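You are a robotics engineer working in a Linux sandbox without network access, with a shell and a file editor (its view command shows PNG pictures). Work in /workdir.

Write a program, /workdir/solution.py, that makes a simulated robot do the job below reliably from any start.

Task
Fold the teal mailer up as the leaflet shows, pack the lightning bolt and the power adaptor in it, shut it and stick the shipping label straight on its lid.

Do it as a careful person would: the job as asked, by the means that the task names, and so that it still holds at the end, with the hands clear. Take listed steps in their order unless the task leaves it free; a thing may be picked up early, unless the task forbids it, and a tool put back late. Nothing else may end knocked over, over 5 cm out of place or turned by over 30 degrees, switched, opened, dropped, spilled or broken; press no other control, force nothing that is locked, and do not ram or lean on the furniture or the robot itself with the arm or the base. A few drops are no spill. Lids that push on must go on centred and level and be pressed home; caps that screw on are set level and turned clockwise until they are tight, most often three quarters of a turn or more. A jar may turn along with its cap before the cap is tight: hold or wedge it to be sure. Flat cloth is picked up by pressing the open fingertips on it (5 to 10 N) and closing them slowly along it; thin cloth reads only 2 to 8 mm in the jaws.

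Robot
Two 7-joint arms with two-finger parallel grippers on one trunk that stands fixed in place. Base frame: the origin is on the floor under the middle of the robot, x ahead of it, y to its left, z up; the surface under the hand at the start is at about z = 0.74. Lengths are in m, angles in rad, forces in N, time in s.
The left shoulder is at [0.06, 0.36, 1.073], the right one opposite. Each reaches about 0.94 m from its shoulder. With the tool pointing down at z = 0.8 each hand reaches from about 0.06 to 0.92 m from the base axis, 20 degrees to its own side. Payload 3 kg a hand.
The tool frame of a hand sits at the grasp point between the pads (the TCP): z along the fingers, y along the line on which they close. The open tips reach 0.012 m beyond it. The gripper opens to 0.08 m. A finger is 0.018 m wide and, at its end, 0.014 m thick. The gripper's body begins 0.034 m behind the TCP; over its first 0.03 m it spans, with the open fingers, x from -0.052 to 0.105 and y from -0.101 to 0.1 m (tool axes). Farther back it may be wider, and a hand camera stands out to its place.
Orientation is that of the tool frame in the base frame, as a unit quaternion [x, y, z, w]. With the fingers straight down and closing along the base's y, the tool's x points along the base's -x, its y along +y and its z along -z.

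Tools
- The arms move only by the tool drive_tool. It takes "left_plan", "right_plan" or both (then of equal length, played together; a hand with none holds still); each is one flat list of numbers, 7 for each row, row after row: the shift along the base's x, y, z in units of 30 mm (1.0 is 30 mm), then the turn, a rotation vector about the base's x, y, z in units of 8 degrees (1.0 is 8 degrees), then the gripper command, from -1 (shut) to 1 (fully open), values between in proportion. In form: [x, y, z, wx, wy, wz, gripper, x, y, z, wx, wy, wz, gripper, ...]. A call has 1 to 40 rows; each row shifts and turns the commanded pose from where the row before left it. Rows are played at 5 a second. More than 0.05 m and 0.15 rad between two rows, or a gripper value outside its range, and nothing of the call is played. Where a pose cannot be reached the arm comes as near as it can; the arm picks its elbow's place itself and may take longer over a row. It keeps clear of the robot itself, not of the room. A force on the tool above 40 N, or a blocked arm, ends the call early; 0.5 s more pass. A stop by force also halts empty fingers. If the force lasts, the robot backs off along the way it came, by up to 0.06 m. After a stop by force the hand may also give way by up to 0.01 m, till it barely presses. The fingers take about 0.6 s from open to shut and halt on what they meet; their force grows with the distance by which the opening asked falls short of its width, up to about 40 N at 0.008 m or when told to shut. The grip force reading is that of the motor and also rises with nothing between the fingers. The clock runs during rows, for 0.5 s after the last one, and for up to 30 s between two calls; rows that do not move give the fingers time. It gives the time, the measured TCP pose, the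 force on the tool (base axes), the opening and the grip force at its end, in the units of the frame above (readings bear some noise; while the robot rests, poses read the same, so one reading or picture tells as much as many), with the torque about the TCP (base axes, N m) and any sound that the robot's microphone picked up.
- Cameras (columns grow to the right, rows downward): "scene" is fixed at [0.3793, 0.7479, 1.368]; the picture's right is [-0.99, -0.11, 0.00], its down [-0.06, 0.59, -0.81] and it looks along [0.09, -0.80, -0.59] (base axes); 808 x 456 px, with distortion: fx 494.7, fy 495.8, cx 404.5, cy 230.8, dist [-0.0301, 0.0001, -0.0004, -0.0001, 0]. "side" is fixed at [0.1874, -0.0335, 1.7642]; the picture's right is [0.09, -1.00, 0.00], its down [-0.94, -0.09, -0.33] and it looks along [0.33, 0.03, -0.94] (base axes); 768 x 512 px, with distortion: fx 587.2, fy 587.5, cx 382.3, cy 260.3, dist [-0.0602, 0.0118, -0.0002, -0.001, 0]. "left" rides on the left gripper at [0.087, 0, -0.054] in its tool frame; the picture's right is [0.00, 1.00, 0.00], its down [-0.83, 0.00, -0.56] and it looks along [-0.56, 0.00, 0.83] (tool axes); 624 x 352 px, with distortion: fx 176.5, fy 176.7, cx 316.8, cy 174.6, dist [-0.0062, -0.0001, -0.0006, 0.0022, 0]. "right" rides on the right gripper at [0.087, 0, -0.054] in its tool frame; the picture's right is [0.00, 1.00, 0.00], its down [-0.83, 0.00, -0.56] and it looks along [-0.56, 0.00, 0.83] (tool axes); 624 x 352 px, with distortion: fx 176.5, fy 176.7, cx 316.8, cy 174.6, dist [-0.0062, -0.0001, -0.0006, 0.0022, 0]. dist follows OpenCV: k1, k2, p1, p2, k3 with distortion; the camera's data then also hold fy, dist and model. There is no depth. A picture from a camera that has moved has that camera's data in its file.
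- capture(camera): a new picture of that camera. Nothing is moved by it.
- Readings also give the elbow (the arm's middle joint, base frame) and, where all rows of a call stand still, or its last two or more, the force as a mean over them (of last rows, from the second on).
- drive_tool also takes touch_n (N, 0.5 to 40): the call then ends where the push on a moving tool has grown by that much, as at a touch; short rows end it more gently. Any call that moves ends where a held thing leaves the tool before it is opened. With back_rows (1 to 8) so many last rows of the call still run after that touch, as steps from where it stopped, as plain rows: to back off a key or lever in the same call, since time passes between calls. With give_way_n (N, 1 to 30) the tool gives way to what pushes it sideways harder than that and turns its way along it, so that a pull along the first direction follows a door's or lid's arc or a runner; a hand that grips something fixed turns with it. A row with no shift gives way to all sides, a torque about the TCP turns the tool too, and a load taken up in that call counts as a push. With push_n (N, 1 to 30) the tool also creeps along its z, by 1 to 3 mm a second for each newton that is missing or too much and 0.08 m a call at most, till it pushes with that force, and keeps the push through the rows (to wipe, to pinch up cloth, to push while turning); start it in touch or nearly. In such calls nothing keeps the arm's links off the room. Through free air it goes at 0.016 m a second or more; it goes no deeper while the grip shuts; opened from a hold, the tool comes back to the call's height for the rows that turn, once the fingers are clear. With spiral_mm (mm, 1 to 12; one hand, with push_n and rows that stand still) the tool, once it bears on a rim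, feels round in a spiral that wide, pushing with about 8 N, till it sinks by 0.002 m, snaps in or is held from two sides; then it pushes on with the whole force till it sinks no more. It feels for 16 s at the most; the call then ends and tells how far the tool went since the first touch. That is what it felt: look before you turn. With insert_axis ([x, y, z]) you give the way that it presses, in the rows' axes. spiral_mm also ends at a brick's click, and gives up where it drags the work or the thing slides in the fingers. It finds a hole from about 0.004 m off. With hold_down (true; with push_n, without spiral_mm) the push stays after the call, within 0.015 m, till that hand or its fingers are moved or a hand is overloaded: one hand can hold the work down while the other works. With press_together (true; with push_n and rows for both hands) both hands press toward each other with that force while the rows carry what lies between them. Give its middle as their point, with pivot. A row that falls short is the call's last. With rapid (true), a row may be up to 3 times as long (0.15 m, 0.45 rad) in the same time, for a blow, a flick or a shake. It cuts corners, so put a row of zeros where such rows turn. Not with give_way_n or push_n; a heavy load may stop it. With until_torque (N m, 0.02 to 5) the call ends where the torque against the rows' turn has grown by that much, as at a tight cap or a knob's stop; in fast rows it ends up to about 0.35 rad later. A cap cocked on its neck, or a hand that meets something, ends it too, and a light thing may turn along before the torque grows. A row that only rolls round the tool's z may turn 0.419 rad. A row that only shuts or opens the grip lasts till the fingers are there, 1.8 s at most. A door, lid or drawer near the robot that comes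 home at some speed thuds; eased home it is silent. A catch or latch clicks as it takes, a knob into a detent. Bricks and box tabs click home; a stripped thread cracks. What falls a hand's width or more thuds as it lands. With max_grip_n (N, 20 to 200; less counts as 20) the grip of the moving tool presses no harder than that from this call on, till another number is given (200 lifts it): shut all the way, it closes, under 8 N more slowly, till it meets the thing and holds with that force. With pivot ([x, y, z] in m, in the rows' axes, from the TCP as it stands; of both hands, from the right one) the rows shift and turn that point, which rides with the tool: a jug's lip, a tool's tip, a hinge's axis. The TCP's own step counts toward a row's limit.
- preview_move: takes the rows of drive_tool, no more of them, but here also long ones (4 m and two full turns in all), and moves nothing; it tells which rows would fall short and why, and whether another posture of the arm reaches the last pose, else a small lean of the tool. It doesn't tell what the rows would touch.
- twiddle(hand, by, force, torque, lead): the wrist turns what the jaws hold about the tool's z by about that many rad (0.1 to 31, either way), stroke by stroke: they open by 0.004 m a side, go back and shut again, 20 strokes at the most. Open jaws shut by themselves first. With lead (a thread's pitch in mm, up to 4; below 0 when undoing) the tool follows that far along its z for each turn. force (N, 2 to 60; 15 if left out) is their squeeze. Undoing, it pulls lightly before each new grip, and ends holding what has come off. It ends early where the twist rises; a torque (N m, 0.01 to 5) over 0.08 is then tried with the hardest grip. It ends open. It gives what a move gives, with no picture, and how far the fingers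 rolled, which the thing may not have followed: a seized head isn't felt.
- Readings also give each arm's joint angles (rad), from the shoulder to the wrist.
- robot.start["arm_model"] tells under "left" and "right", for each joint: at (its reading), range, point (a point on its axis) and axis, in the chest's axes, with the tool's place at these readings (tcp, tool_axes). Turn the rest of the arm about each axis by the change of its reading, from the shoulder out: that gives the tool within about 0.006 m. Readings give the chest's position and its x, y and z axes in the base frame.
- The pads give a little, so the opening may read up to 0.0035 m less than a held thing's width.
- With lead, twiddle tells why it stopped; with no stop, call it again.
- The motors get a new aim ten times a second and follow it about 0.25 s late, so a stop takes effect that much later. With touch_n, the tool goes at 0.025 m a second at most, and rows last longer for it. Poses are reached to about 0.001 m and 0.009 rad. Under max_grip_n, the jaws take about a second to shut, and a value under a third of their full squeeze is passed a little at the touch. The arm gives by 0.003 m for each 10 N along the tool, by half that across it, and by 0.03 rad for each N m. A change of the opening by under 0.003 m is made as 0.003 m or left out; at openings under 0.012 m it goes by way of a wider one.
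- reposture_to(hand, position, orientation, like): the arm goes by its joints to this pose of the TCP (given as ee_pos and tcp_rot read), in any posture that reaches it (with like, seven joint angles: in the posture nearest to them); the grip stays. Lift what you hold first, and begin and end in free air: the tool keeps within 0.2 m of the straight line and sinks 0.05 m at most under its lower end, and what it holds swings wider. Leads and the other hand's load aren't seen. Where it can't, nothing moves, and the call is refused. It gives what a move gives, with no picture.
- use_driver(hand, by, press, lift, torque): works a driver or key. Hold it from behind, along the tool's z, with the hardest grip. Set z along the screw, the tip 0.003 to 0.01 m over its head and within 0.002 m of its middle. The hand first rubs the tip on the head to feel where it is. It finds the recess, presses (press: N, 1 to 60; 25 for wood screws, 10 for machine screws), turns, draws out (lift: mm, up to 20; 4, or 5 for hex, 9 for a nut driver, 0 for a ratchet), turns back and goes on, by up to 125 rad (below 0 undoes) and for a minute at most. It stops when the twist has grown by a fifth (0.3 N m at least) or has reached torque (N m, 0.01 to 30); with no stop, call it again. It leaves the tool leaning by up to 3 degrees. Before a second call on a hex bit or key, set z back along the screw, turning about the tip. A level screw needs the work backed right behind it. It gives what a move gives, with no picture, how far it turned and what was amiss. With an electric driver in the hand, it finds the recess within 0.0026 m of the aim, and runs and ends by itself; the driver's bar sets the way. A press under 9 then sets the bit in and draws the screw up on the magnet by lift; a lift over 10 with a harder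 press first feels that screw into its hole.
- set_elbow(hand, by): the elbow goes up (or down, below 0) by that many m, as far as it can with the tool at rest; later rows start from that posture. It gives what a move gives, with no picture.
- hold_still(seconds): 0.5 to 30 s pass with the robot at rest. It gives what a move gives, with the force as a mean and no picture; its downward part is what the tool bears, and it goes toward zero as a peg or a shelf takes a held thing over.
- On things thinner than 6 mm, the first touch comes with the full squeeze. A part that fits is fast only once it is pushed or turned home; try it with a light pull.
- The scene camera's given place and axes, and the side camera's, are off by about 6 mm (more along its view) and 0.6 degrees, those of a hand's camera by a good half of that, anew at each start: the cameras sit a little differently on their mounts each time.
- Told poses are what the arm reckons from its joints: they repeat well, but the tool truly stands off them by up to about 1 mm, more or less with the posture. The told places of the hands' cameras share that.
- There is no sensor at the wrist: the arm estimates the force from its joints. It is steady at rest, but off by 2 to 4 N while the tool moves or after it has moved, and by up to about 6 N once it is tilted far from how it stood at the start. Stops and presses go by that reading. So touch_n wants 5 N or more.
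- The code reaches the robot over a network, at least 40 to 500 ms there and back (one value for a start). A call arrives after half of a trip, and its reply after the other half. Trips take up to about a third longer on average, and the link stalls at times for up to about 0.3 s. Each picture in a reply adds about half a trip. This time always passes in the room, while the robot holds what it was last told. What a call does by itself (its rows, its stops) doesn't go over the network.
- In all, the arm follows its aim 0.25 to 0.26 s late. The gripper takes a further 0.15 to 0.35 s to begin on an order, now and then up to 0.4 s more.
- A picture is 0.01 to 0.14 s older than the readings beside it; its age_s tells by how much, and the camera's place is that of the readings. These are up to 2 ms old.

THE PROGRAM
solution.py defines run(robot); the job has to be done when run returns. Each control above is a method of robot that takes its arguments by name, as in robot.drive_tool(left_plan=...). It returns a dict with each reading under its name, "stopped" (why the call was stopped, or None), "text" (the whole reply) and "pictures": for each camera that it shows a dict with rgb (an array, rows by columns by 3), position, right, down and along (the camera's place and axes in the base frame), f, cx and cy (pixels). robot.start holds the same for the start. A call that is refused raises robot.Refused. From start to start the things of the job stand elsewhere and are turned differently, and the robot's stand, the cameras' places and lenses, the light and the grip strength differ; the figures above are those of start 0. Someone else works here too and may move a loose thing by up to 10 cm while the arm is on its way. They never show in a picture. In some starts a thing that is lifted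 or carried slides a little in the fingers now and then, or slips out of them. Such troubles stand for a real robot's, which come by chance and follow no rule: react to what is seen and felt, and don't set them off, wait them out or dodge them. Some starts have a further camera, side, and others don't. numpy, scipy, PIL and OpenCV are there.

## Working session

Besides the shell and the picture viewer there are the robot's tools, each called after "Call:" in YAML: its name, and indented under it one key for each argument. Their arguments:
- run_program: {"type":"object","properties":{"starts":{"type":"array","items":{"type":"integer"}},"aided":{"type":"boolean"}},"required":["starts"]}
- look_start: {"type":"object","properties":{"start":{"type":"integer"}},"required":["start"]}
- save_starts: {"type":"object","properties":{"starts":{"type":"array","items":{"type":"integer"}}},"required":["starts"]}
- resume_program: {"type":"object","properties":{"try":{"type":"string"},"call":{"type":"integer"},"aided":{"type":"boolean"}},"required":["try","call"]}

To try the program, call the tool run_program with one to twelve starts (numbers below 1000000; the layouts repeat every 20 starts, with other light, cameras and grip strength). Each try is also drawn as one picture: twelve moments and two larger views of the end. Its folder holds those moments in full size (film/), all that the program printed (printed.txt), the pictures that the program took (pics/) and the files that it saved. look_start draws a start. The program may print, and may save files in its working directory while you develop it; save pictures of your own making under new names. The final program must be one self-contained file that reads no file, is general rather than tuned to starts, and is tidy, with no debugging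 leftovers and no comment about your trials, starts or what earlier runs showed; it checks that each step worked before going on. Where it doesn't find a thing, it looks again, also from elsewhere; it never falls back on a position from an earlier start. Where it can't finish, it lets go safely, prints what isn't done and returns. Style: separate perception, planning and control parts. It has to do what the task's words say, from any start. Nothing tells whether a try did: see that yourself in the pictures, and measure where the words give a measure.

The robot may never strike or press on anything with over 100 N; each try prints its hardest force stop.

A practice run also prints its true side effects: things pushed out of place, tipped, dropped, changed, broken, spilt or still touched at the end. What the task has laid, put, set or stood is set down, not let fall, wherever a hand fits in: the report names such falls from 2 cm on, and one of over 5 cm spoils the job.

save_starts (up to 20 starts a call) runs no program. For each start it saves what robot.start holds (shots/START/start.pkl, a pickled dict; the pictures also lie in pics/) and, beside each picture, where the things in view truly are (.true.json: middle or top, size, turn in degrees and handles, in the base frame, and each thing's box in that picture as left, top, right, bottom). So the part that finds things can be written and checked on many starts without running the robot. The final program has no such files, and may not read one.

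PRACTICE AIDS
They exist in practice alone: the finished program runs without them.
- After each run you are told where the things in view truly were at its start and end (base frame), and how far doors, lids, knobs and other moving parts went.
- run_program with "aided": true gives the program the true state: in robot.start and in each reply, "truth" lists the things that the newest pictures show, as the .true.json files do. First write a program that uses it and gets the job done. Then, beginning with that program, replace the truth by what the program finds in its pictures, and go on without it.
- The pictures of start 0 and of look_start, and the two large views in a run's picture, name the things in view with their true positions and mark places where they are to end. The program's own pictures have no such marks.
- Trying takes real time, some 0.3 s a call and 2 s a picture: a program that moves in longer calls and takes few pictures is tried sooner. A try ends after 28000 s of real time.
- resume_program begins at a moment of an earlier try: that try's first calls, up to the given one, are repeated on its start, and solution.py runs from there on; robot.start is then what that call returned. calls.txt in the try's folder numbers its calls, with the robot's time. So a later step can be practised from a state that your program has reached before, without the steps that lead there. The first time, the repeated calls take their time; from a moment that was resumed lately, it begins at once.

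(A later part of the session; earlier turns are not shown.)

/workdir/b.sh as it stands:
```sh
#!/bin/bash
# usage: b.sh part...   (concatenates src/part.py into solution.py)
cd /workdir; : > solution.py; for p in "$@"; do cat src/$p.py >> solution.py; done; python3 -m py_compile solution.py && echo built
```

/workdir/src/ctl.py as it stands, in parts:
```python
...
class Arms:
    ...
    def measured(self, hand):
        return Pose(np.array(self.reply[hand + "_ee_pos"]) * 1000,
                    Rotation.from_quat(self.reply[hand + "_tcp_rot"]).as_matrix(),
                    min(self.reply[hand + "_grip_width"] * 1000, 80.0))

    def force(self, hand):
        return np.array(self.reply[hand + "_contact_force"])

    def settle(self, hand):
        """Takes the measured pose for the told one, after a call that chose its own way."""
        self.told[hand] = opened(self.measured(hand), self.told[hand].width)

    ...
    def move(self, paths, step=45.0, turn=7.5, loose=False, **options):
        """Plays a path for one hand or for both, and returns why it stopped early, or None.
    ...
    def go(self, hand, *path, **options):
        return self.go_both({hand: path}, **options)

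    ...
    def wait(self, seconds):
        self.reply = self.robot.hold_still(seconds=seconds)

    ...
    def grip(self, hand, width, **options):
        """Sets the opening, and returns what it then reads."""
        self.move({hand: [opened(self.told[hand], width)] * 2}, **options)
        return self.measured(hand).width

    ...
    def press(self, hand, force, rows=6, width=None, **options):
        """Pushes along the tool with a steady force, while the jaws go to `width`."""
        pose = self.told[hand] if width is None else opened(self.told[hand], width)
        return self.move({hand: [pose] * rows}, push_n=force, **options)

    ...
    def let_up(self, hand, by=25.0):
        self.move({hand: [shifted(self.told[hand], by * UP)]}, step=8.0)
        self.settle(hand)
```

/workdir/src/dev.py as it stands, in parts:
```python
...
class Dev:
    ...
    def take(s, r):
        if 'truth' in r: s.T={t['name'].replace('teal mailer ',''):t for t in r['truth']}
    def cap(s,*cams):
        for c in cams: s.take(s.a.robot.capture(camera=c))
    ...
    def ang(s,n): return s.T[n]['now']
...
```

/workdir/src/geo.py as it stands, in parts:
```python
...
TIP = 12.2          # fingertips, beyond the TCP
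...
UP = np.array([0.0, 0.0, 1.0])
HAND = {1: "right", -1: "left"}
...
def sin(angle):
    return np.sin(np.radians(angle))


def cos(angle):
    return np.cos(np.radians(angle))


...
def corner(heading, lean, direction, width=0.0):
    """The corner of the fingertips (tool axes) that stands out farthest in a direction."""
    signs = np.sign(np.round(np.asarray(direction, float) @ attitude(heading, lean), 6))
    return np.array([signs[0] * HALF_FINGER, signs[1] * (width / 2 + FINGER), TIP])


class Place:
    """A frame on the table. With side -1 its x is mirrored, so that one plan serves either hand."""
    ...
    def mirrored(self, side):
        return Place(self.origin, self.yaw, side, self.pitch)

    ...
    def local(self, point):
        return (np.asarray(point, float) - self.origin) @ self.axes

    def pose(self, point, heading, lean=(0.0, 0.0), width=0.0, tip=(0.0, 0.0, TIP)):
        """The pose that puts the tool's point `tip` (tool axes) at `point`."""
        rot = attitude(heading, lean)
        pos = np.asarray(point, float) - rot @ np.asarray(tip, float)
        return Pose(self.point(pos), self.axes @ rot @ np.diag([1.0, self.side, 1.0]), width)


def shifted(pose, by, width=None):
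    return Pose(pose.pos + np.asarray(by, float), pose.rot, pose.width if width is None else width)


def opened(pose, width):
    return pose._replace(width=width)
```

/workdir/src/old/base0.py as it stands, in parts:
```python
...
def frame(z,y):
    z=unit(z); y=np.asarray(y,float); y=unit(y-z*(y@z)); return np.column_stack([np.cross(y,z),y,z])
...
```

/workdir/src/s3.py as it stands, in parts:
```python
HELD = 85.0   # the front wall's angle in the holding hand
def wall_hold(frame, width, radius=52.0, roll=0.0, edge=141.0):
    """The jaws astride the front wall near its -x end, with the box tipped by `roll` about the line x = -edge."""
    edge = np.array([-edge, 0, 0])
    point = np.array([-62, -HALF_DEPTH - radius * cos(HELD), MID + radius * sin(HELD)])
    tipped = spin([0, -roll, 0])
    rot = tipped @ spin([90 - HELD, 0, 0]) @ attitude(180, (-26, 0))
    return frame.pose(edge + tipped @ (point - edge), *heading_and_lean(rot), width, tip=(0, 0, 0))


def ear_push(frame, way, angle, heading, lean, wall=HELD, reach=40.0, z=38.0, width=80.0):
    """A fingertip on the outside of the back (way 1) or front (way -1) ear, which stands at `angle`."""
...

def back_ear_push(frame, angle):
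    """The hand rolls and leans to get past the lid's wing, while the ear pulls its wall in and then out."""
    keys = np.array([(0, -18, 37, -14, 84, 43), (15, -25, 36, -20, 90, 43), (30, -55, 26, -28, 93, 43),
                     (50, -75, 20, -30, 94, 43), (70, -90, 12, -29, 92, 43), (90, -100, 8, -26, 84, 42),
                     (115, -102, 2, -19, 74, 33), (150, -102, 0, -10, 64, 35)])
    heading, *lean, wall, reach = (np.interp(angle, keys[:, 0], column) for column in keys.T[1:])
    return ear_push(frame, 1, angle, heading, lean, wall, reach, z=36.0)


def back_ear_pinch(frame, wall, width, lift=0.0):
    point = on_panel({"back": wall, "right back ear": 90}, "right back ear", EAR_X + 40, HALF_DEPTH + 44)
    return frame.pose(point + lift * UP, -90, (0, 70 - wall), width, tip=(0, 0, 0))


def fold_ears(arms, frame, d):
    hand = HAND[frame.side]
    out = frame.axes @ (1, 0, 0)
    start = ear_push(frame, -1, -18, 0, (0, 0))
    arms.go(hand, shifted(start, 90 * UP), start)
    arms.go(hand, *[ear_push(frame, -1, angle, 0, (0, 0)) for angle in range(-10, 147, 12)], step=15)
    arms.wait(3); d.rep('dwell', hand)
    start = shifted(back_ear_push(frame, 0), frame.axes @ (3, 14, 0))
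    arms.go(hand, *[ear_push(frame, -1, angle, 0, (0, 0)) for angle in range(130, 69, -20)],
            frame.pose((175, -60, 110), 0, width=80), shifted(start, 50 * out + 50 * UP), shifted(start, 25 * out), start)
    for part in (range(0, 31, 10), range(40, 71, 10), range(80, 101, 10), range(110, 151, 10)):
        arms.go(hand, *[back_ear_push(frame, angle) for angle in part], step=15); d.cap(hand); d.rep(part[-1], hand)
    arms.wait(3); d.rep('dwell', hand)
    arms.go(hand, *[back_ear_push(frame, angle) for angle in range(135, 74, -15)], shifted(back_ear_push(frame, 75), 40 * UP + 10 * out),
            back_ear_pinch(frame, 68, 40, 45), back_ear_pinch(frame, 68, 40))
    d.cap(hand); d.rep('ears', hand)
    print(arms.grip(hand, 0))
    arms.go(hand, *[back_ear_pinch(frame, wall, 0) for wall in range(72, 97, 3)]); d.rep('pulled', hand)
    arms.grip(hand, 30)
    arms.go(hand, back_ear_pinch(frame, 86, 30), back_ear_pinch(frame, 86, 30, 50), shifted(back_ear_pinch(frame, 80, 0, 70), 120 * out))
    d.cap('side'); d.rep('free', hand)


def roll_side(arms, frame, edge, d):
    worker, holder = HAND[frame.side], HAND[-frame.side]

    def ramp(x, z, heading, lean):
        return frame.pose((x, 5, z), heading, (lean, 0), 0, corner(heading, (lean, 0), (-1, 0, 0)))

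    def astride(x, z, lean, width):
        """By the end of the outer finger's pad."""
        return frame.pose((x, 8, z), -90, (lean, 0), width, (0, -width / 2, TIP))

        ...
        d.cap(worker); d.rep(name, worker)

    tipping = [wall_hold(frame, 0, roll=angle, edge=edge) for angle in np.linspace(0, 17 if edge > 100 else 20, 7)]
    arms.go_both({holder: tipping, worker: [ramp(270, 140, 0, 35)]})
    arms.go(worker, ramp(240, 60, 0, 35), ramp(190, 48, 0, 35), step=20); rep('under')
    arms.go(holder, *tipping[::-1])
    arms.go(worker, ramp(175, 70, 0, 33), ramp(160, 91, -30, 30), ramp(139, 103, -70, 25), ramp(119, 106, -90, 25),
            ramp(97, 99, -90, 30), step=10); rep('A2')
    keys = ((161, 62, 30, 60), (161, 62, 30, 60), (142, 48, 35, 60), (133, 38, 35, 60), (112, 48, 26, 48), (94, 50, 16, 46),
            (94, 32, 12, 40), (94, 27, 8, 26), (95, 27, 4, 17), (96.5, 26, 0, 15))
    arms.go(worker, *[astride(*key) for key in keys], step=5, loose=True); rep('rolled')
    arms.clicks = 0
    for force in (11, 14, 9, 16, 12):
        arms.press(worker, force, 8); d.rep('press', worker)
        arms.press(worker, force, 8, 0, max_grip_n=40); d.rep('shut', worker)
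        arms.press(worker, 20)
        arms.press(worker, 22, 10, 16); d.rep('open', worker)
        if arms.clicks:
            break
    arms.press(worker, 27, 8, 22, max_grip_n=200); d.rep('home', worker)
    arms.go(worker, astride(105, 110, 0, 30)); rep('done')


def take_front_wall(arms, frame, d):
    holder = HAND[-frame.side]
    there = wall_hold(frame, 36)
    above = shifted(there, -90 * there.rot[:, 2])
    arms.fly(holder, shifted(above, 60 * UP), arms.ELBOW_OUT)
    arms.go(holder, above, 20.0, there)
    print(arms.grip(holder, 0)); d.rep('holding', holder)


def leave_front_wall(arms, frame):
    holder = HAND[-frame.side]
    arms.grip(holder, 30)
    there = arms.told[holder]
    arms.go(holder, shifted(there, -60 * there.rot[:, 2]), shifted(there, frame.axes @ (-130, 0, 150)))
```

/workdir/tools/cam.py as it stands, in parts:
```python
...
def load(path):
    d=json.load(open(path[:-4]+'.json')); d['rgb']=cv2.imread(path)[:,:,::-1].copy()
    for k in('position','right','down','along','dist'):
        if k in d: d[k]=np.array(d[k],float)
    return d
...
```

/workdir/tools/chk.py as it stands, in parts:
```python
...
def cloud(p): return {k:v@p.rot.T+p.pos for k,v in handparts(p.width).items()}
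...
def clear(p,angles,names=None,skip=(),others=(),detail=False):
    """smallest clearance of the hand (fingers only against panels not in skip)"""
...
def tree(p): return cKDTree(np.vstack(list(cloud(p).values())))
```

Call:
resume_program:
  try: "038_start16"
  call: 127
  aided: true

```text
start 16: the program ran to its end; ended at 350 s after 13 calls; force stops 2, the hardest at 40 N; side effects: order box front is still touched; picture: runs/047_start16/film.png
truly, at the start (base frame, m): teal mailer middle [0.423, 0.002, 0.741], turned -82.0 degrees; lightning bolt middle [0.537, 0.267, 0.748], turned -145.0 degrees; teal mailer inside top [0.427, 0.002, 0.743], turned -82.0 degrees; power adaptor middle [0.549, 0.404, 0.751], turned 160.0 degrees; shipping label middle [0.602, -0.355, 0.815], turned -65.0 degrees; label feeder middle [0.637, -0.339, 0.777], turned -65.0 degrees; teal mailer left lid wing middle [0.582, 0.13, 0.741], turned to 0.0 degrees (shut 90.0, open 0.0); teal mailer right back ear middle [0.525, -0.1, 0.741], turned to 0.0 degrees (shut 90.0, open 0.0); teal mailer right inner wall middle [0.45, -0.191, 0.741], turned to 0.0 degrees (shut 90.0, open 0.0); teal mailer right wall top middle [0.445, -0.157, 0.741], turned to 0.0 degrees (shut 90.0, open 0.0); teal mailer left back ear middle [0.493, 0.127, 0.741], turned to 0.0 degrees (shut 90.0, open 0.0); teal mailer right lid wing middle [0.611, -0.079, 0.741], turned to 0.0 degrees (shut 90.0, open 0.0); teal mailer right outer wall middle [0.44, -0.122, 0.741], turned to -0.0 degrees (shut 90.0, open 0.0); teal mailer left inner wall middle [0.397, 0.194, 0.741], turned to 0.0 degrees (shut 90.0, open 0.0); pink neon reel middle [0.875, 0.38, 0.758], turned 12.0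 degrees; teal mailer left wall top middle [0.401, 0.16, 0.741], turned to 0.0 degrees (shut 90.0, open 0.0)
truly, at the end (base frame, m): teal mailer middle [0.413, 0.0, 0.742], turned -89.0 degrees; lightning bolt middle [0.537, 0.267, 0.748], turned -145.0 degrees; teal mailer inside top [0.417, 0.0, 0.743], turned -89.0 degrees; power adaptor middle [0.549, 0.404, 0.751], turned 160.0 degrees; shipping label middle [0.602, -0.355, 0.815], turned -65.0 degrees; teal mailer left inner wall middle [0.411, 0.103, 0.809], turned to 66.1 degrees (shut 90.0, open 0.0); teal mailer right front ear middle [0.355, -0.115, 0.772], turned to -0.7 degrees (shut 90.0, open 0.0); teal mailer left wall top middle [0.411, 0.132, 0.795], turned to 41.6 degrees (shut 90.0, open 0.0); teal mailer front wall middle [0.353, 0.0, 0.773], turned to 84.8 degrees (shut 90.0, open 0.0); teal mailer left lid wing middle [0.482, 0.106, 0.859], turned to 0.2 degrees (shut 90.0, open 0.0); teal mailer left back ear middle [0.448, 0.094, 0.775], turned to 82.7 degrees (shut 90.0, open 0.0); teal mailer left outer wall middle [0.411, 0.113, 0.767], turned to 52.1 degrees (shut 90.0, open 0.0); teal mailer left front ear middle [0.377, 0.093, 0.774], turned to 83.6 degrees (shut 90.0, open 0.0); teal mailer right outer wall middle [0.414, -0.125, 0.742], turned to 0.6 degrees (shut 90.0, open 0.0); teal mailer lid middle [0.483, 0.001, 0.859], turned to 3.7 degrees (shut 90.0, open 0.0); teal mailer back wall middle [0.474, 0.001, 0.773], turned to 81.4 degrees (shut 90.0, open 0.0)
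truly, parts that move: teal mailer left lid wing turns from 90 (shut) to 0 (open) degrees: 0 at the start, 0 to 0.2 on the way, 0.2 at the end; teal mailer right back ear turns from 90 (shut) to 0 (open) degrees: 0 at the start, 0 to 0 on the way, 0 at the end; teal mailer right inner wall turns from 90 (shut) to 0 (open) degrees: 0 at the start, 0 to 0 on the way, 0 at the end; teal mailer right wall top turns from 90 (shut) to 0 (open) degrees: 0 at the start, 0 to 1.2 on the way, 1.2 at the end; teal mailer left back ear turns from 90 (shut) to 0 (open) degrees: 0 at the start, 0 to 90.8 on the way, 82.7 at the end; teal mailer right lid wing turns from 90 (shut) to 0 (open) degrees: 0 at the start, 0 to 0 on the way, 0 at the end; teal mailer right outer wall turns from 90 (shut) to 0 (open) degrees: -0 at the start, -0 to 0.7 on the way, 0.6 at the end; teal mailer left inner wall turns from 90 (shut) to 0 (open) degrees: 0 at the start, 0 to 112.9 on the way, 66.1 at the end
323 down: l[-88.2   7.6  36.2] w14.3 F[2.3 1.3 0.4] box[0. 0. 2.] -89/0 bw=82 fw=85 lbe=90 lfe=89 liw=105 low=90 lwt=69
    None 1.6 [89.5, 69.0, 104.6]
328 7.5: l[-89.6   8.1  33.7] w9.4 F[-9.1 -3.7 23.5] box[0. 0. 2.] -89/0 bw=82 fw=85 lbe=90 lfe=90 liw=110 low=90 lwt=70
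    None 15.5 [90.0, 69.8, 110.2]
331 open: l[-88.7   8.3  33.6] w15.1 F[-5.7 -2.3 21.6] box[0. 0. 2.] -89/0 bw=82 fw=85 lbe=91 lfe=91 liw=110 low=90 lwt=69
    None 0.0 [90.5, 68.9, 109.8]
333 up: l[-88.4   8.   33.6] w15.3 F[ 1.1 -0.7 14.8] box[0. 0. 2.] -89/0 bw=82 fw=85 lbe=91 lfe=90 liw=104 low=90 lwt=70
    None 0.6 [90.1, 70.4, 103.5]
334 6.5: l[-90.1   7.9  33.9] w9.1 F[ 0.4 -0.2  0.2] box[0. 0. 2.] -89/0 bw=83 fw=85 lbe=90 lfe=90 liw=109 low=90 lwt=71
    stopped in row 1 (left hand): the force on the tool passed its limit at 40 N (the readings are from after the stop); the commanded pose is now the measured one 27.5 [90.1, 70.8, 109.3]
337 open: l[-88.6   8.1  33.7] w15.1 F[-2.1 -4.7 20.9] box[0. 0. 2.] -89/0 bw=83 fw=85 lbe=90 lfe=90 liw=104 low=90 lwt=70
    None 0.1 [90.2, 70.4, 104.4]
339 up: l[-88.8   8.   33.7] w15.6 F[ 1.9  0.8 14.7] box[0. 0. 2.] -89/0 bw=83 fw=85 lbe=89 lfe=89 liw=102 low=89 lwt=72
    None 1.6 [89.4, 71.9, 101.8]
341 8: l[-89.8   7.9  33.8] w9.1 F[-2.2  2.2 -0.1] box[0. 0. 2.] -89/0 bw=83 fw=85 lbe=90 lfe=90 liw=113 low=90 lwt=67
    stopped in row 2 (left hand): the force on the tool passed its limit at 40 N (the readings are from after the stop); the commanded pose is now the measured one 15.3 [90.1, 67.0, 112.9]
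343 open: l[-88.2   7.8  33.6] w15.1 F[-1.4 -2.4 21.4] box[-1.  0.  1.] -89/0 bw=82 fw=85 lbe=90 lfe=90 liw=103 low=90 lwt=71
    None 0.0 [90.1, 71.1, 102.8]
345 up: l[-88.2   7.6  33.5] w15.6 F[ 2.7 -4.4 11.7] box[-1. -1.  2.] -89/0 bw=82 fw=85 lbe=89 lfe=89 liw=99 low=89 lwt=73
    None 1.7 [89.3, 73.2, 99.3]
348 more: l[-88.1   8.   33.2] w21.6 F[ 2.1 -2.9 20.9] box[-1.  0.  1.] -89/0 bw=82 fw=85 lbe=89 lfe=89 liw=98 low=89 lwt=74
    None 0.1 [89.2, 74.5, 97.8]
350 up: l[-91.9   8.2 101.6] w29.9 F[ 0.3  0.7 -1.1] box[0. 0. 2.] -89/0 bw=82 fw=85 lbe=83 lfe=84 liw=66 low=52 lwt=42 l=4
    None 0.1 [52.1, 41.6, 66.1]
```

```bash
cd /workdir && cat > src/x4.py <<'E'

def main(a,d):
    box=Place([413,0,740],-89.3); d.box=box; arms=a
    F=box.mirrored(-1); a.told['right']=wall_hold(F,0); h='left'
    P=lambda z,w,x=89.5: F.pose((x,8,z),-90,width=w)
    def rep(n):
        o,t,i=[d.ang(n) for n in ('left outer wall','left wall top','left inner wall')] if not d.take(a.reply) else 0
        print(n, F.local(a.measured(h).pos), round(a.measured(h).width,1), a.force(h)@F.axes,(a.reply['stopped'] or '')[:60], round(a.reply['left_grip_force'],1),o,t,i,'tab x',round(93.2+63.1*cos(o)+6.7*cos(o+t)+64*cos(o+t+i),2),'z',round(1.5+63.1*sin(o)+6.7*sin(o+t)+64*sin(o+t+i),2),a.clicks)
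    a.told[h]=opened(a.told[h],16)
    a.move({h:[P(24,15)]},step=1); rep('down')
    for w in (9,8.4,9.6,9):
        a.press(h,22,20,w); rep(w)
        if a.clicks: break
        a.move({h:[shifted(a.told[h],11*UP,15)]},step=3); a.settle(h); rep('up')
        a.move({h:[P(24,15)]},step=1); rep('down')
    a.press(h,27,8,22); rep('more')
    a.move({h:[P(100,30)]}); d.cap(h); rep('up')
E
./b.sh geo card ctl dev s0 s2 s3 x4
```

```text
built
```

Call:
resume_program:
  try: "038_start16"
  call: 127
  aided: true

```text
start 16: the program ran to its end; ended at 352 s after 11 calls; force stops 0; side effects: order box front is still touched; order box lid is still touched; order box left dust is still touched; picture: runs/048_start16/film.png
truly, at the start (base frame, m): teal mailer middle [0.423, 0.002, 0.741], turned -82.0 degrees; lightning bolt middle [0.537, 0.267, 0.748], turned -145.0 degrees; teal mailer inside top [0.427, 0.002, 0.743], turned -82.0 degrees; power adaptor middle [0.549, 0.404, 0.751], turned 160.0 degrees; shipping label middle [0.602, -0.355, 0.815], turned -65.0 degrees; label feeder middle [0.637, -0.339, 0.777], turned -65.0 degrees; teal mailer left lid wing middle [0.582, 0.13, 0.741], turned to 0.0 degrees (shut 90.0, open 0.0); teal mailer right back ear middle [0.525, -0.1, 0.741], turned to 0.0 degrees (shut 90.0, open 0.0); teal mailer right inner wall middle [0.45, -0.191, 0.741], turned to 0.0 degrees (shut 90.0, open 0.0); teal mailer right wall top middle [0.445, -0.157, 0.741], turned to 0.0 degrees (shut 90.0, open 0.0); teal mailer left back ear middle [0.493, 0.127, 0.741], turned to 0.0 degrees (shut 90.0, open 0.0); teal mailer right lid wing middle [0.611, -0.079, 0.741], turned to 0.0 degrees (shut 90.0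, open 0.0); teal mailer right outer wall middle [0.44, -0.122, 0.741], turned to -0.0 degrees (shut 90.0, open 0.0); teal mailer left inner wall middle [0.397, 0.194, 0.741], turned to 0.0 degrees (shut 90.0, open 0.0); pink neon reel middle [0.875, 0.38, 0.758], turned 12.0 degrees; teal mailer left wall top middle [0.401, 0.16, 0.741], turned to 0.0 degrees (shut 90.0, open 0.0)
truly, at the end (base frame, m): teal mailer middle [0.412, 0.0, 0.742], turned -89.0 degrees; lightning bolt middle [0.537, 0.267, 0.748], turned -145.0 degrees; teal mailer inside top [0.416, 0.0, 0.744], turned -89.0 degrees; power adaptor middle [0.549, 0.404, 0.751], turned 160.0 degrees; shipping label middle [0.602, -0.355, 0.815], turned -65.0 degrees; teal mailer left wall top middle [0.411, 0.09, 0.805], turned to 89.0 degrees (shut 90.0, open 0.0); teal mailer left lid wing middle [0.473, 0.106, 0.861], turned to -0.2 degrees (shut 90.0, open 0.0); teal mailer right front ear middle [0.354, -0.115, 0.772], turned to -0.7 degrees (shut 90.0, open 0.0); teal mailer front wall middle [0.353, -0.001, 0.773], turned to 85.9 degrees (shut 90.0, open 0.0); teal mailer left inner wall middle [0.411, 0.086, 0.774], turned to 90.3 degrees (shut 90.0, open 0.0); teal mailer left outer wall middle [0.411, 0.094, 0.774], turned to 89.5 degrees (shut 90.0, open 0.0); teal mailer left back ear middle [0.445, 0.091, 0.774], turned to 89.5 degrees (shut 90.0, open 0.0); teal mailer left front ear middle [0.378, 0.09, 0.774], turned to 89.5 degrees (shut 90.0, open 0.0); teal mailer right outer wall middle [0.414, -0.125, 0.743], turned to 0.6 degrees (shut 90.0, open 0.0); teal mailer lid middle [0.474, 0.001, 0.861], turned to 1.5 degrees (shut 90.0, open 0.0); teal mailer back wall middle [0.471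, 0.001, 0.774], turned to 86.4 degrees (shut 90.0, open 0.0)
truly, parts that move: teal mailer left lid wing turns from 90 (shut) to 0 (open) degrees: 0 at the start, -0.2 to 0.2 on the way, -0.2 at the end; teal mailer right back ear turns from 90 (shut) to 0 (open) degrees: 0 at the start, 0 to 0 on the way, 0 at the end; teal mailer right inner wall turns from 90 (shut) to 0 (open) degrees: 0 at the start, 0 to 0 on the way, 0 at the end; teal mailer right wall top turns from 90 (shut) to 0 (open) degrees: 0 at the start, 0 to 1.2 on the way, 1.2 at the end; teal mailer left back ear turns from 90 (shut) to 0 (open) degrees: 0 at the start, 0 to 90.5 on the way, 89.5 at the end; teal mailer right lid wing turns from 90 (shut) to 0 (open) degrees: 0 at the start, 0 to 0 on the way, 0 at the end; teal mailer right outer wall turns from 90 (shut) to 0 (open) degrees: -0 at the start, -0 to 0.7 on the way, 0.6 at the end; teal mailer left inner wall turns from 90 (shut) to 0 (open) degrees: 0 at the start, 0 to 109.8 on the way, 90.3 at the end
down [88.   7.9 36.5] 14.3 [-1.   0.2  1.1]  2.0 89.5 68.9 104.6 tab x 79.72 z 3.54 0
9 [89.   8.4 33.8] 9.9 [ 7.4 -2.7 22.1]  13.7 90.2 68.9 109.8 tab x 85.49 z 3.0 0
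up [88.4  7.8 38.6] 15.6 [-2.7  0.8 -1.6]  1.1 89.4 66.0 105.7 tab x 77.87 z 4.16 0
down [90.7  7.6 36.4] 15.6 [-2.6  0.9  0.2]  0.6 89.7 67.1 108.0 tab x 81.57 z 3.5 0
8.4 [90.3  8.  32.7] 9.4 [ 3.5 -0.3 23. ]  9.9 90.1 79.3 101.1 tab x 87.06 z 1.83 0
up [90.   7.4 35.9] 13.5 [-0.7 -0.9 -0.1]  0.1 89.6 79.8 99.5 tab x 85.83 z 1.84 2
down [90.   7.6 36.8] 13.5 [-1.7 -1.5 -1.3]  0.0 89.6 79.8 99.5 tab x 85.83 z 1.84 2
9.6 [89.3  8.7 32.2] 9.9 [ 2.8 -1.9 21.7]  3.9 89.8 85.6 94.8 tab x 86.97 z 1.14 2
more [88.1  8.5 31.5] 21.8 [ 2.2 -1.9 28.3]  0.0 90.4 90.3 90.1 tab x 86.95 z 0.52 2
up [ 92.    7.9 102. ] 29.9 [ 0.4 -0.1  0. ]  0.0 89.5 89.0 90.3 tab x 85.71 z 0.79 2
```

```bash
cd /workdir && python3 - <<'E'
s=open('src/s3.py').read()
old=s[s.index('def back_ear_push'):s.index('def back_ear_pinch')]
new='''def back_ear_push(frame, angle, fixed):
    """The hand rolls and leans to get past the lid's wing. The ear pulls its wall in and then out, unless that is `fixed`."""
    keys = np.array([(0, -18, 37, -14, 84, 43), (15, -25, 36, -20, 90, 43), (30, -55, 26, -28, 93, 43),
                     (50, -75, 20, -30, 94, 43), (70, -90, 12, -29, 92, 43), (90, -100, 8, -26, 84, 42),
                     (115, -102, 2, -19, 74, 33), (150, -102, 0, -10, 64, 35)])
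    heading, lean_x, lean_y, wall, reach = (np.interp(angle, keys[:, 0], column) for column in keys.T[1:])
    if not fixed:
        return ear_push(frame, 1, angle, heading, (lean_x, lean_y), wall, reach, z=36.0)
    lean_y = min(lean_y, -25) if angle > 50 else lean_y
    return ear_push(frame, 1, angle, heading, (lean_x, lean_y), 88, min(reach, 40), np.interp(angle, (50, 90), (36, 41)))


'''
s=s.replace(old,new)
old=s[s.index('def fold_ears'):s.index('def roll_side')]
new='''def fold_ears(arms, frame, fixed, d):
    hand = HAND[frame.side]
    out = frame.axes @ (1, 0, 0)

    def front(angle):
        return ear_push(frame, -1, angle, 0, (0, 0), 88 if fixed else HELD)

    def back(angle):
        return back_ear_push(frame, angle, fixed)

    arms.go(hand, shifted(front(-18), 90 * UP), front(-18), 15.0, *map(front, range(-10, 147, 12)))
    arms.wait(3); d.rep('dwell', hand)
    start = shifted(back(0), frame.axes @ (3, 14, 0))
    arms.go(hand, *map(front, range(130, 69, -20)), frame.pose((175, -60, 110), 0, width=80),
            shifted(start, 50 * out + 50 * UP), shifted(start, 25 * out), start, 15.0, *map(back, range(0, 151, 10)))
    arms.wait(3); d.cap(hand); d.rep('dwell', hand)
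    arms.go(hand, *map(back, range(135, 74, -15)), shifted(back(75), 40 * UP + 10 * out))
    if fixed:
        arms.go(hand, frame.pose((220, -20, 130), -90))
    else:
        arms.go(hand, back_ear_pinch(frame, 68, 40, 45), back_ear_pinch(frame, 68, 40))
        print(arms.grip(hand, 0))
        arms.go(hand, *[back_ear_pinch(frame, wall, 0) for wall in range(72, 97, 3)])
        arms.grip(hand, 30)
        arms.go(hand, back_ear_pinch(frame, 86, 30), back_ear_pinch(frame, 86, 30, 50),
                shifted(back_ear_pinch(frame, 80, 0, 70), 120 * out))
    d.cap('side'); d.rep('free', hand)


'''
s=s.replace(old,new)
old=s[s.index("    keys = ((161"):s.index('def take_front_wall')]
new='''    keys = ((161, 62, 30, 60), (161, 62, 30, 60), (142, 48, 35, 60), (133, 38, 35, 60), (112, 48, 26, 48), (94, 50, 16, 46),
            (94, 32, 12, 40), (94, 27, 8, 26), (95, 27, 4, 17))
    ready = astride(97, 24.5, 0, 15)
    arms.go(worker, *[astride(*key) for key in keys], ready, ready, step=5, loose=True); rep('rolled')
    arms.clicks = 0
    for width in (8.4, 8.0, 8.8, 7.6, 8.4, 9.2):
        arms.press(worker, 22, 18, width); d.rep(width, worker)
        arms.press(worker, 22, 8, 15); d.rep('open', worker)
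        if arms.clicks:
            break
        arms.let_up(worker, 11)
        arms.go(worker, ready, step=2, loose=True)
    arms.press(worker, 27, 8, 22); d.rep('home', worker)
    arms.let_up(worker, 20)
    arms.go(worker, astride(105, 110, 0, 30)); rep('done')


'''
s=s.replace(old,new)
open('src/s3.py','w').write(s)
s=open('src/ctl.py').read()
s=s.replace('''        return self.move({hand: [pose] * rows}, push_n=force, **options)''','''        return self.move({hand: [pose] * rows}, push_n=force, loose=True, **options)''')
s=s.replace('''        self.move({hand: [shifted(self.told[hand], by * UP)]}, step=8.0)
''','''        self.move({hand: [shifted(self.told[hand], by * UP)] * 2}, step=6.0, loose=True)
''')
open('src/ctl.py','w').write(s)
E
grep -n " 38[0-5]\." runs/046_start16/calls.txt
cat > src/x4.py <<'E'

def main(a,d):
    box=Place([415,0,740],-91); d.box=box; arms=a
    a.told['left']=wall_hold(box,0); d.J=True
    fold_ears(a,box,True,d)
    roll_side(a,box,95,d)
    leave_front_wall(a,box)
    a.go('right',box.pose((250,-60,220),-90)); d.cap('side','scene'); d.rep('end')
E
./b.sh geo card ctl dev s0 s2 s3 x4
```

```text
140:140 380.0 s drive_tool
141:141 382.0 s drive_tool
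142:142 384.4 s drive_tool
built
```

Call:
resume_program:
  try: "046_start16"
  call: 141
  aided: true

```text
start 16: the program ran to its end; ended at 482 s after 35 calls; force stops 3, the hardest at 40 N; side effects: none; picture: runs/049_start16/film.png
truly, at the start (base frame, m): teal mailer middle [0.423, 0.002, 0.741], turned -82.0 degrees; lightning bolt middle [0.537, 0.267, 0.748], turned -145.0 degrees; teal mailer inside top [0.427, 0.002, 0.743], turned -82.0 degrees; power adaptor middle [0.549, 0.404, 0.751], turned 160.0 degrees; shipping label middle [0.602, -0.355, 0.815], turned -65.0 degrees; label feeder middle [0.637, -0.339, 0.777], turned -65.0 degrees; teal mailer left lid wing middle [0.582, 0.13, 0.741], turned to 0.0 degrees (shut 90.0, open 0.0); teal mailer right back ear middle [0.525, -0.1, 0.741], turned to 0.0 degrees (shut 90.0, open 0.0); teal mailer right inner wall middle [0.45, -0.191, 0.741], turned to 0.0 degrees (shut 90.0, open 0.0); teal mailer right wall top middle [0.445, -0.157, 0.741], turned to 0.0 degrees (shut 90.0, open 0.0); teal mailer left back ear middle [0.493, 0.127, 0.741], turned to 0.0 degrees (shut 90.0, open 0.0); teal mailer right lid wing middle [0.611, -0.079, 0.741], turned to 0.0 degrees (shut 90.0, open 0.0); teal mailer right outer wall middle [0.44, -0.122, 0.741], turned to -0.0 degrees (shut 90.0, open 0.0); teal mailer left inner wall middle [0.397, 0.194, 0.741], turned to 0.0 degrees (shut 90.0, open 0.0); pink neon reel middle [0.875, 0.38, 0.758], turned 12.0 degrees; teal mailer left wall top middle [0.401, 0.16, 0.741], turned to 0.0 degrees (shut 90.0, open 0.0)
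truly, at the end (base frame, m): teal mailer middle [0.421, 0.006, 0.741], turned -87.0 degrees; lightning bolt middle [0.537, 0.267, 0.748], turned -145.0 degrees; teal mailer inside top [0.425, 0.006, 0.743], turned -87.0 degrees; power adaptor middle [0.549, 0.404, 0.751], turned 160.0 degrees; shipping label middle [0.602, -0.355, 0.815], turned -65.0 degrees; teal mailer left lid wing middle [0.477, 0.113, 0.86], turned to -0.4 degrees (shut 90.0, open 0.0); teal mailer left wall top middle [0.417, 0.096, 0.805], turned to 86.0 degrees (shut 90.0, open 0.0); teal mailer left front ear middle [0.385, 0.094, 0.772], turned to 89.5 degrees (shut 90.0, open 0.0); teal mailer left outer wall middle [0.417, 0.099, 0.773], turned to 89.6 degrees (shut 90.0, open 0.0); teal mailer left inner wall middle [0.417, 0.092, 0.774], turned to 93.4 degrees (shut 90.0, open 0.0); teal mailer left back ear middle [0.449, 0.097, 0.772], turned to 89.5 degrees (shut 90.0, open 0.0); teal mailer tuck flap middle [0.484, 0.008, 0.942], turned to 0.5 degrees (shut 90.0, open 0.0); teal mailer right lid wing middle [0.462, -0.078, 0.861], turned to 82.1 degrees (shut 90.0, open 0.0); teal mailer lid middle [0.481, 0.008, 0.859], turned to -1.6 degrees (shut 90.0, open 0.0); teal mailer right wall top middle [0.425, -0.084, 0.805], turned to 89.9 degrees (shut 90.0, open 0.0); teal mailer front wall middle [0.364, 0.003, 0.773], turned to 89.0 degrees (shut 90.0, open 0.0)
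truly, parts that move: teal mailer left lid wing turns from 90 (shut) to 0 (open) degrees: 0 at the start, -0.5 to 0.2 on the way, -0.4 at the end; teal mailer right back ear turns from 90 (shut) to 0 (open) degrees: 0 at the start, -1.4 to 148.5 on the way, 89.5 at the end; teal mailer right inner wall turns from 90 (shut) to 0 (open) degrees: 0 at the start, 0 to 108.8 on the way, 89.5 at the end; teal mailer right wall top turns from 90 (shut) to 0 (open) degrees: 0 at the start, 0 to 95.4 on the way, 89.9 at the end; teal mailer left back ear turns from 90 (shut) to 0 (open) degrees: 0 at the start, 0 to 90.6 on the way, 89.5 at the end; teal mailer right lid wing turns from 90 (shut) to 0 (open) degrees: 0 at the start, 0 to 130.3 on the way, 82.1 at the end; teal mailer right outer wall turns from 90 (shut) to 0 (open) degrees: -0 at the start, -1.6 to 90.4 on the way, 89.6 at the end; teal mailer left inner wall turns from 90 (shut) to 0 (open) degrees: 0 at the start, 0 to 112.7 on the way, 93.4 at the end
 r[112.1  16.8  44.2] w79.8 F[ 2.2 -1.8 -0.5] J[ 1.4  0.6 -0.6  2.2  2.8 -0.1 -1.6] box[-1.  1.  2.] -90/0 fw=86 lfe=90 liw=92 low=90 lwt=87 rbe=148 rfe=82
410 free: r[221.2 -19.5 142.1] w0.0 F[-1.4 -0.8 -1.3] J[ 2.3  0.6 -1.8  2.8  0.9  0.7 -0.2] box[ 1. -1.  3.] -91/2 bw=89 fw=87 lbe=90 lfe=90 liw=92 low=90 lwt=87 l=4
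417 under: r[204.9   4.7  53.4] w0.0 F[ 3.7 -1.5  1.9] J[ 2.5 -0.4 -2.2  2.7  1.3  0.3 -2.6] box[-8.  1. 35.] -91/20 bw=89 fw=87 lbe=90 lfe=90 liw=92 low=90 lwt=87 row=-2
426 A2: r[117.2   7.  104.3] w0.0 F[ 5.8 -1.6  6.8] J[ 2.5 -0.4 -1.9  2.7  1.   0.1 -0.5] box[-2. -1.  2.] -90/0 fw=86 lbe=90 lfe=90 liw=92 low=90 lwt=87 rbe=89 riw=3 rlw=4 row=84 rwt=4
435 rolled: r[84.   8.  45.4] w18.7 F[-7.1 -6.7 27.6] J[ 2.8 -0.6 -2.4  2.5 -1.   0.4  1.4] box[-2.  5.  1.] -89/0 fw=85 lfe=90 liw=92 low=90 lwt=87 rbe=89 rfe=89 riw=67 rlw=125 row=89 rwt=95
440 8.4: r[84.6  8.1 45.8] w17.7 F[-8.8 -4.9 21. ] J[ 2.8 -0.6 -2.4  2.5 -1.   0.4  1.4] box[-2.  5.  1.] -89/0 fw=85 lfe=90 liw=92 low=90 lwt=87 rbe=89 rfe=89 riw=71 rlw=125 row=89 rwt=92
443 open: r[84.7  8.1 45.9] w18.2 F[-7.8 -6.7 22.3] J[ 2.8 -0.6 -2.3  2.5 -1.   0.4  1.4] box[-2.  5.  1.] -89/0 fw=85 lfe=90 liw=92 low=90 lwt=87 rbe=89 rfe=89 riw=72 rlw=126 row=89 rwt=92
453 8.0: r[87.7  7.8 45.5] w12.7 F[-0.2 -8.8 21.9] J[ 2.6 -0.7 -2.1  2.4 -1.2  0.6  1.5] box[-0.  5.  2.] -90/0 fw=84 lfe=89 liw=92 low=90 lwt=87 rbe=90 rfe=90 riw=102 rlw=127 row=90 rwt=71
455 open: r[87.8  9.5 33.5] w15.9 F[-1.7 -6.7 22.3] J[ 2.7 -0.7 -2.2  2.4 -1.2  0.6  1.5] box[-0.  3.  2.] -90/0 fw=84 lbe=90 lfe=89 liw=92 low=90 lwt=87 rbe=89 rfe=89 riw=100 row=89 rwt=73
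463 8.8: r[89.6  8.5 34.3] w9.1 F[ 3.8 -8.  23.7] J[ 2.6 -0.8 -2.1  2.4 -1.3  0.7  1.5] box[-1.  3.  1.] -90/0 fw=85 lbe=90 lfe=89 liw=93 low=90 lwt=87 rbe=90 rfe=90 riw=109 row=90 rwt=71
466 open: r[89.8  9.  31.5] w15.1 F[ 2.  -7.  22.3] J[ 2.6 -0.8 -2.2  2.4 -1.3  0.7  1.5] box[-1.  3.  1.] -90/0 <heard: click, click> fw=85 lbe=90 lfe=90 liw=93 low=90 lwt=87 rbe=90 rfe=90 riw=90 row=90 rwt=90
469 home: r[89.8  9.1 31.5] w22.1 F[ 0.8 -4.6 26. ] J[ 2.6 -0.8 -2.2  2.4 -1.3  0.7  1.5] box[-1.  3.  2.] -90/0 fw=85 lbe=90 lfe=90 liw=93 low=90 lwt=87 rbe=90 rfe=90 riw=89 row=90 rwt=91
473 done: r[ 90.    7.9 123.5] w29.9 F[-1.2 -2.9 -0.6] J[ 2.3 -0.6 -1.8  2.5 -1.   0.8  1.3] box[0. 0. 3.] -91/2 fw=87 lbe=90 lfe=90 liw=93 low=90 lwt=86 rbe=90 riw=89 rlw=118 row=90 rwt=90
480 end: box[-6.  6.  1.] -87/0 fw=89 lbe=90 lfe=90 liw=93 low=90 lwt=86 l=-2 rlw=82 rwt=90
```

```bash
cd /workdir && cat > /tmp/t.py <<'E'
exec(open('tools/chk.py').read()); exec(open('src/s3.py').read())
frame=O
A={'back':89,'front':87,'lid':4}
H=[tree(wall_hold(O,3))]
for y in (8,-8,-16):
    def ramp(x, z, heading, lean): return frame.pose((x, y, z), heading, (lean, 0), 0, corner(heading, (lean, 0), (-1, 0, 0)))
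    def astride(x, z, lean, width): return frame.pose((x, y, z), -90, (lean, 0), width, (0, -width / 2, TIP))
    R=[(190,48,0,35),(175, 70, 0, 33), (167,80,-15,31),(160, 91, -30, 30), (150,97,-50,27),(139, 103, -70, 25), (119, 106, -90, 25),(97, 99, -90, 30)]
    K=((161, 62, 30, 60), (142, 48, 35, 60), (133, 38, 35, 60), (112, 48, 26, 48), (94, 50, 16, 46),(94, 32, 12, 40), (94, 27, 8, 26), (95, 27, 4, 17),(97,19,0,15))
    print(y,[ (lambda c:f'{c[0]:.0f}{c[1][:2]}')(clear(p,A,names=['right wing','lid','tuck','back','front'],others=H,detail=True)) for p in [ramp(*r) for r in R]+[astride(*k) for k in K]])
E
python3 /tmp/t.py
```

```text
8 ['28ca', '47bl', '35bl', '32bl', '26bl', '22bl', '8bo', '0bl', '12bl', '2bl', '-1bl', '-1bl', '-1bl', '-1bl', '-1li', '-1bl', '-1bl']
-8 ['28ca', '55ca', '41bl', '39bl', '35bl', '32bl', '19bl', '8bl', '18bl', '10bl', '9bl', '7bl', '7bl', '5bo', '3bo', '3bo', '0bo']
-16 ['28ca', '55ca', '45bl', '44bl', '41bl', '37bl', '25bl', '16bl', '23bl', '17bl', '17bl', '15bl', '6bo', '1bo', '2bo', '1bo', '-1bo']
```

```bash
cd /workdir && cat > /tmp/t.py <<'E'
exec(open('tools/chk.py').read()); exec(open('src/s3.py').read())
frame=O
A={'back':88,'front':87,'lid':3}
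Hc=cloud(wall_hold(O,3)); T={k:cKDTree(v) for k,v in Hc.items()}
for y,ly in ((8,0),(0,0),(-6,0),(8,-8),(2,-6)):
    def astride(x, z, lean, width): return frame.pose((x, y, z), -90, (lean, ly), width, (0, -width / 2, TIP))
    K=((133, 38, 35, 60), (94, 50, 16, 46),(94, 27, 8, 26), (97,19,0,15))
    out=[]
    for k in K:
        p=astride(*k); c=cloud(p)
        hh=min((T[n].query(P)[0].min(),m[:2]+n[:2]) for n in T for m,P in c.items())
        w=clear(p,A,names=['right wing','lid','tuck','back','front'],detail=True)
        out.append(f'{w[0]:.0f}{w[1]} / {hh[0]:.0f}{hh[1]}')
    print(y,ly,out)
E
python3 /tmp/t.py
```

```text
8 0 ['1block/right wing / 100bobl', '-0block/right wing / 44bobl', '0block/lid / 35bobl', '0block/lid / 34bobl']
0 0 ['4block/right wing / 97bobl', '4block/lid / 38bobl', '4block/lid / 31bobl', '4block/lid / 28bobl']
-6 0 ['10block/right wing / 96bobl', '10block/lid / 33bobl', '10block/lid / 28bobl', '10block/lid / 25bobl']
8 -8 ['7block/right wing / 95bobl', '6block/right wing / 36bobl', '6block/right wing / 29bobl', '6block/lid / 25bobl']
2 -6 ['10block/right wing / 94bobl', '9block/right wing / 34bobl', '9block/right wing / 28bobl', '10block/lid / 24bobl']
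```

```bash
cd /workdir && python3 - <<'E'
s=open('src/s3.py').read()
s=s.replace('''        return frame.pose((x, 5, z), heading,''','''        return frame.pose((x, -8, z), heading,''')
s=s.replace('''        return frame.pose((x, 8, z), -90, (lean, 0), width, (0, -width / 2, TIP))''','''        return frame.pose((x, np.interp(lean, (8, 26), (4, -8)), z), -90, (lean, 0), width, (0, -width / 2, TIP))''')
s=s.replace("point = np.array([-62, ","point = np.array([-64, ")
open('src/s3.py','w').write(s)
E
python3 - <<'E'
import json,cv2,numpy as np
tiles=[]
for s in (16,3,7,12):
  for cam in ('left','scene'):
    t=json.load(open(f'shots/{s}/pics/000_{cam}.true.json'))['things']; im=cv2.imread(f'shots/{s}/pics/000_{cam}.png')
    for x in t:
        if x['name'] in('lightning bolt','power adaptor'):
            b=x['box']; c=((b[0]+b[2])//2,(b[1]+b[3])//2); r=55 if cam=='left' else 70
            crop=cv2.getRectSubPix(im,(2*r,2*r),c); crop=cv2.resize(crop,(300,300),interpolation=cv2.INTER_CUBIC); cv2.putText(crop,f"{s} {cam} {x['yaw']} {x['size']}",(3,12),0,.35,(255,255,255)); tiles.append(crop)
tiles=tiles[:12]
while len(tiles)%4: tiles.append(tiles[0]*0)
cv2.imwrite('view/m.png',np.vstack([np.hstack(tiles[i:i+4]) for i in range(0,len(tiles),4)]))
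import collections
C=collections.Counter()
for s in range(20):
    for x in json.load(open(f'shots/{s}/pics/000_scene.true.json'))['things']:
        if 'mailer ' not in x['name']: C[x['name'],tuple(x['size'])]+=1
print(C)
E
```

```text
Counter({('teal mailer', (0.186, 0.113, 0.003)): 20, ('lightning bolt', (0.12, 0.05, 0.017)): 20, ('power adaptor', (0.066, 0.038, 0.022)): 20, ('shipping label', (0.06, 0.09, 0.0)): 20, ('label feeder', (0.12, 0.118, 0.075)): 17, ('pink neon reel', (0.156, 0.156, 0.036)): 3})
```

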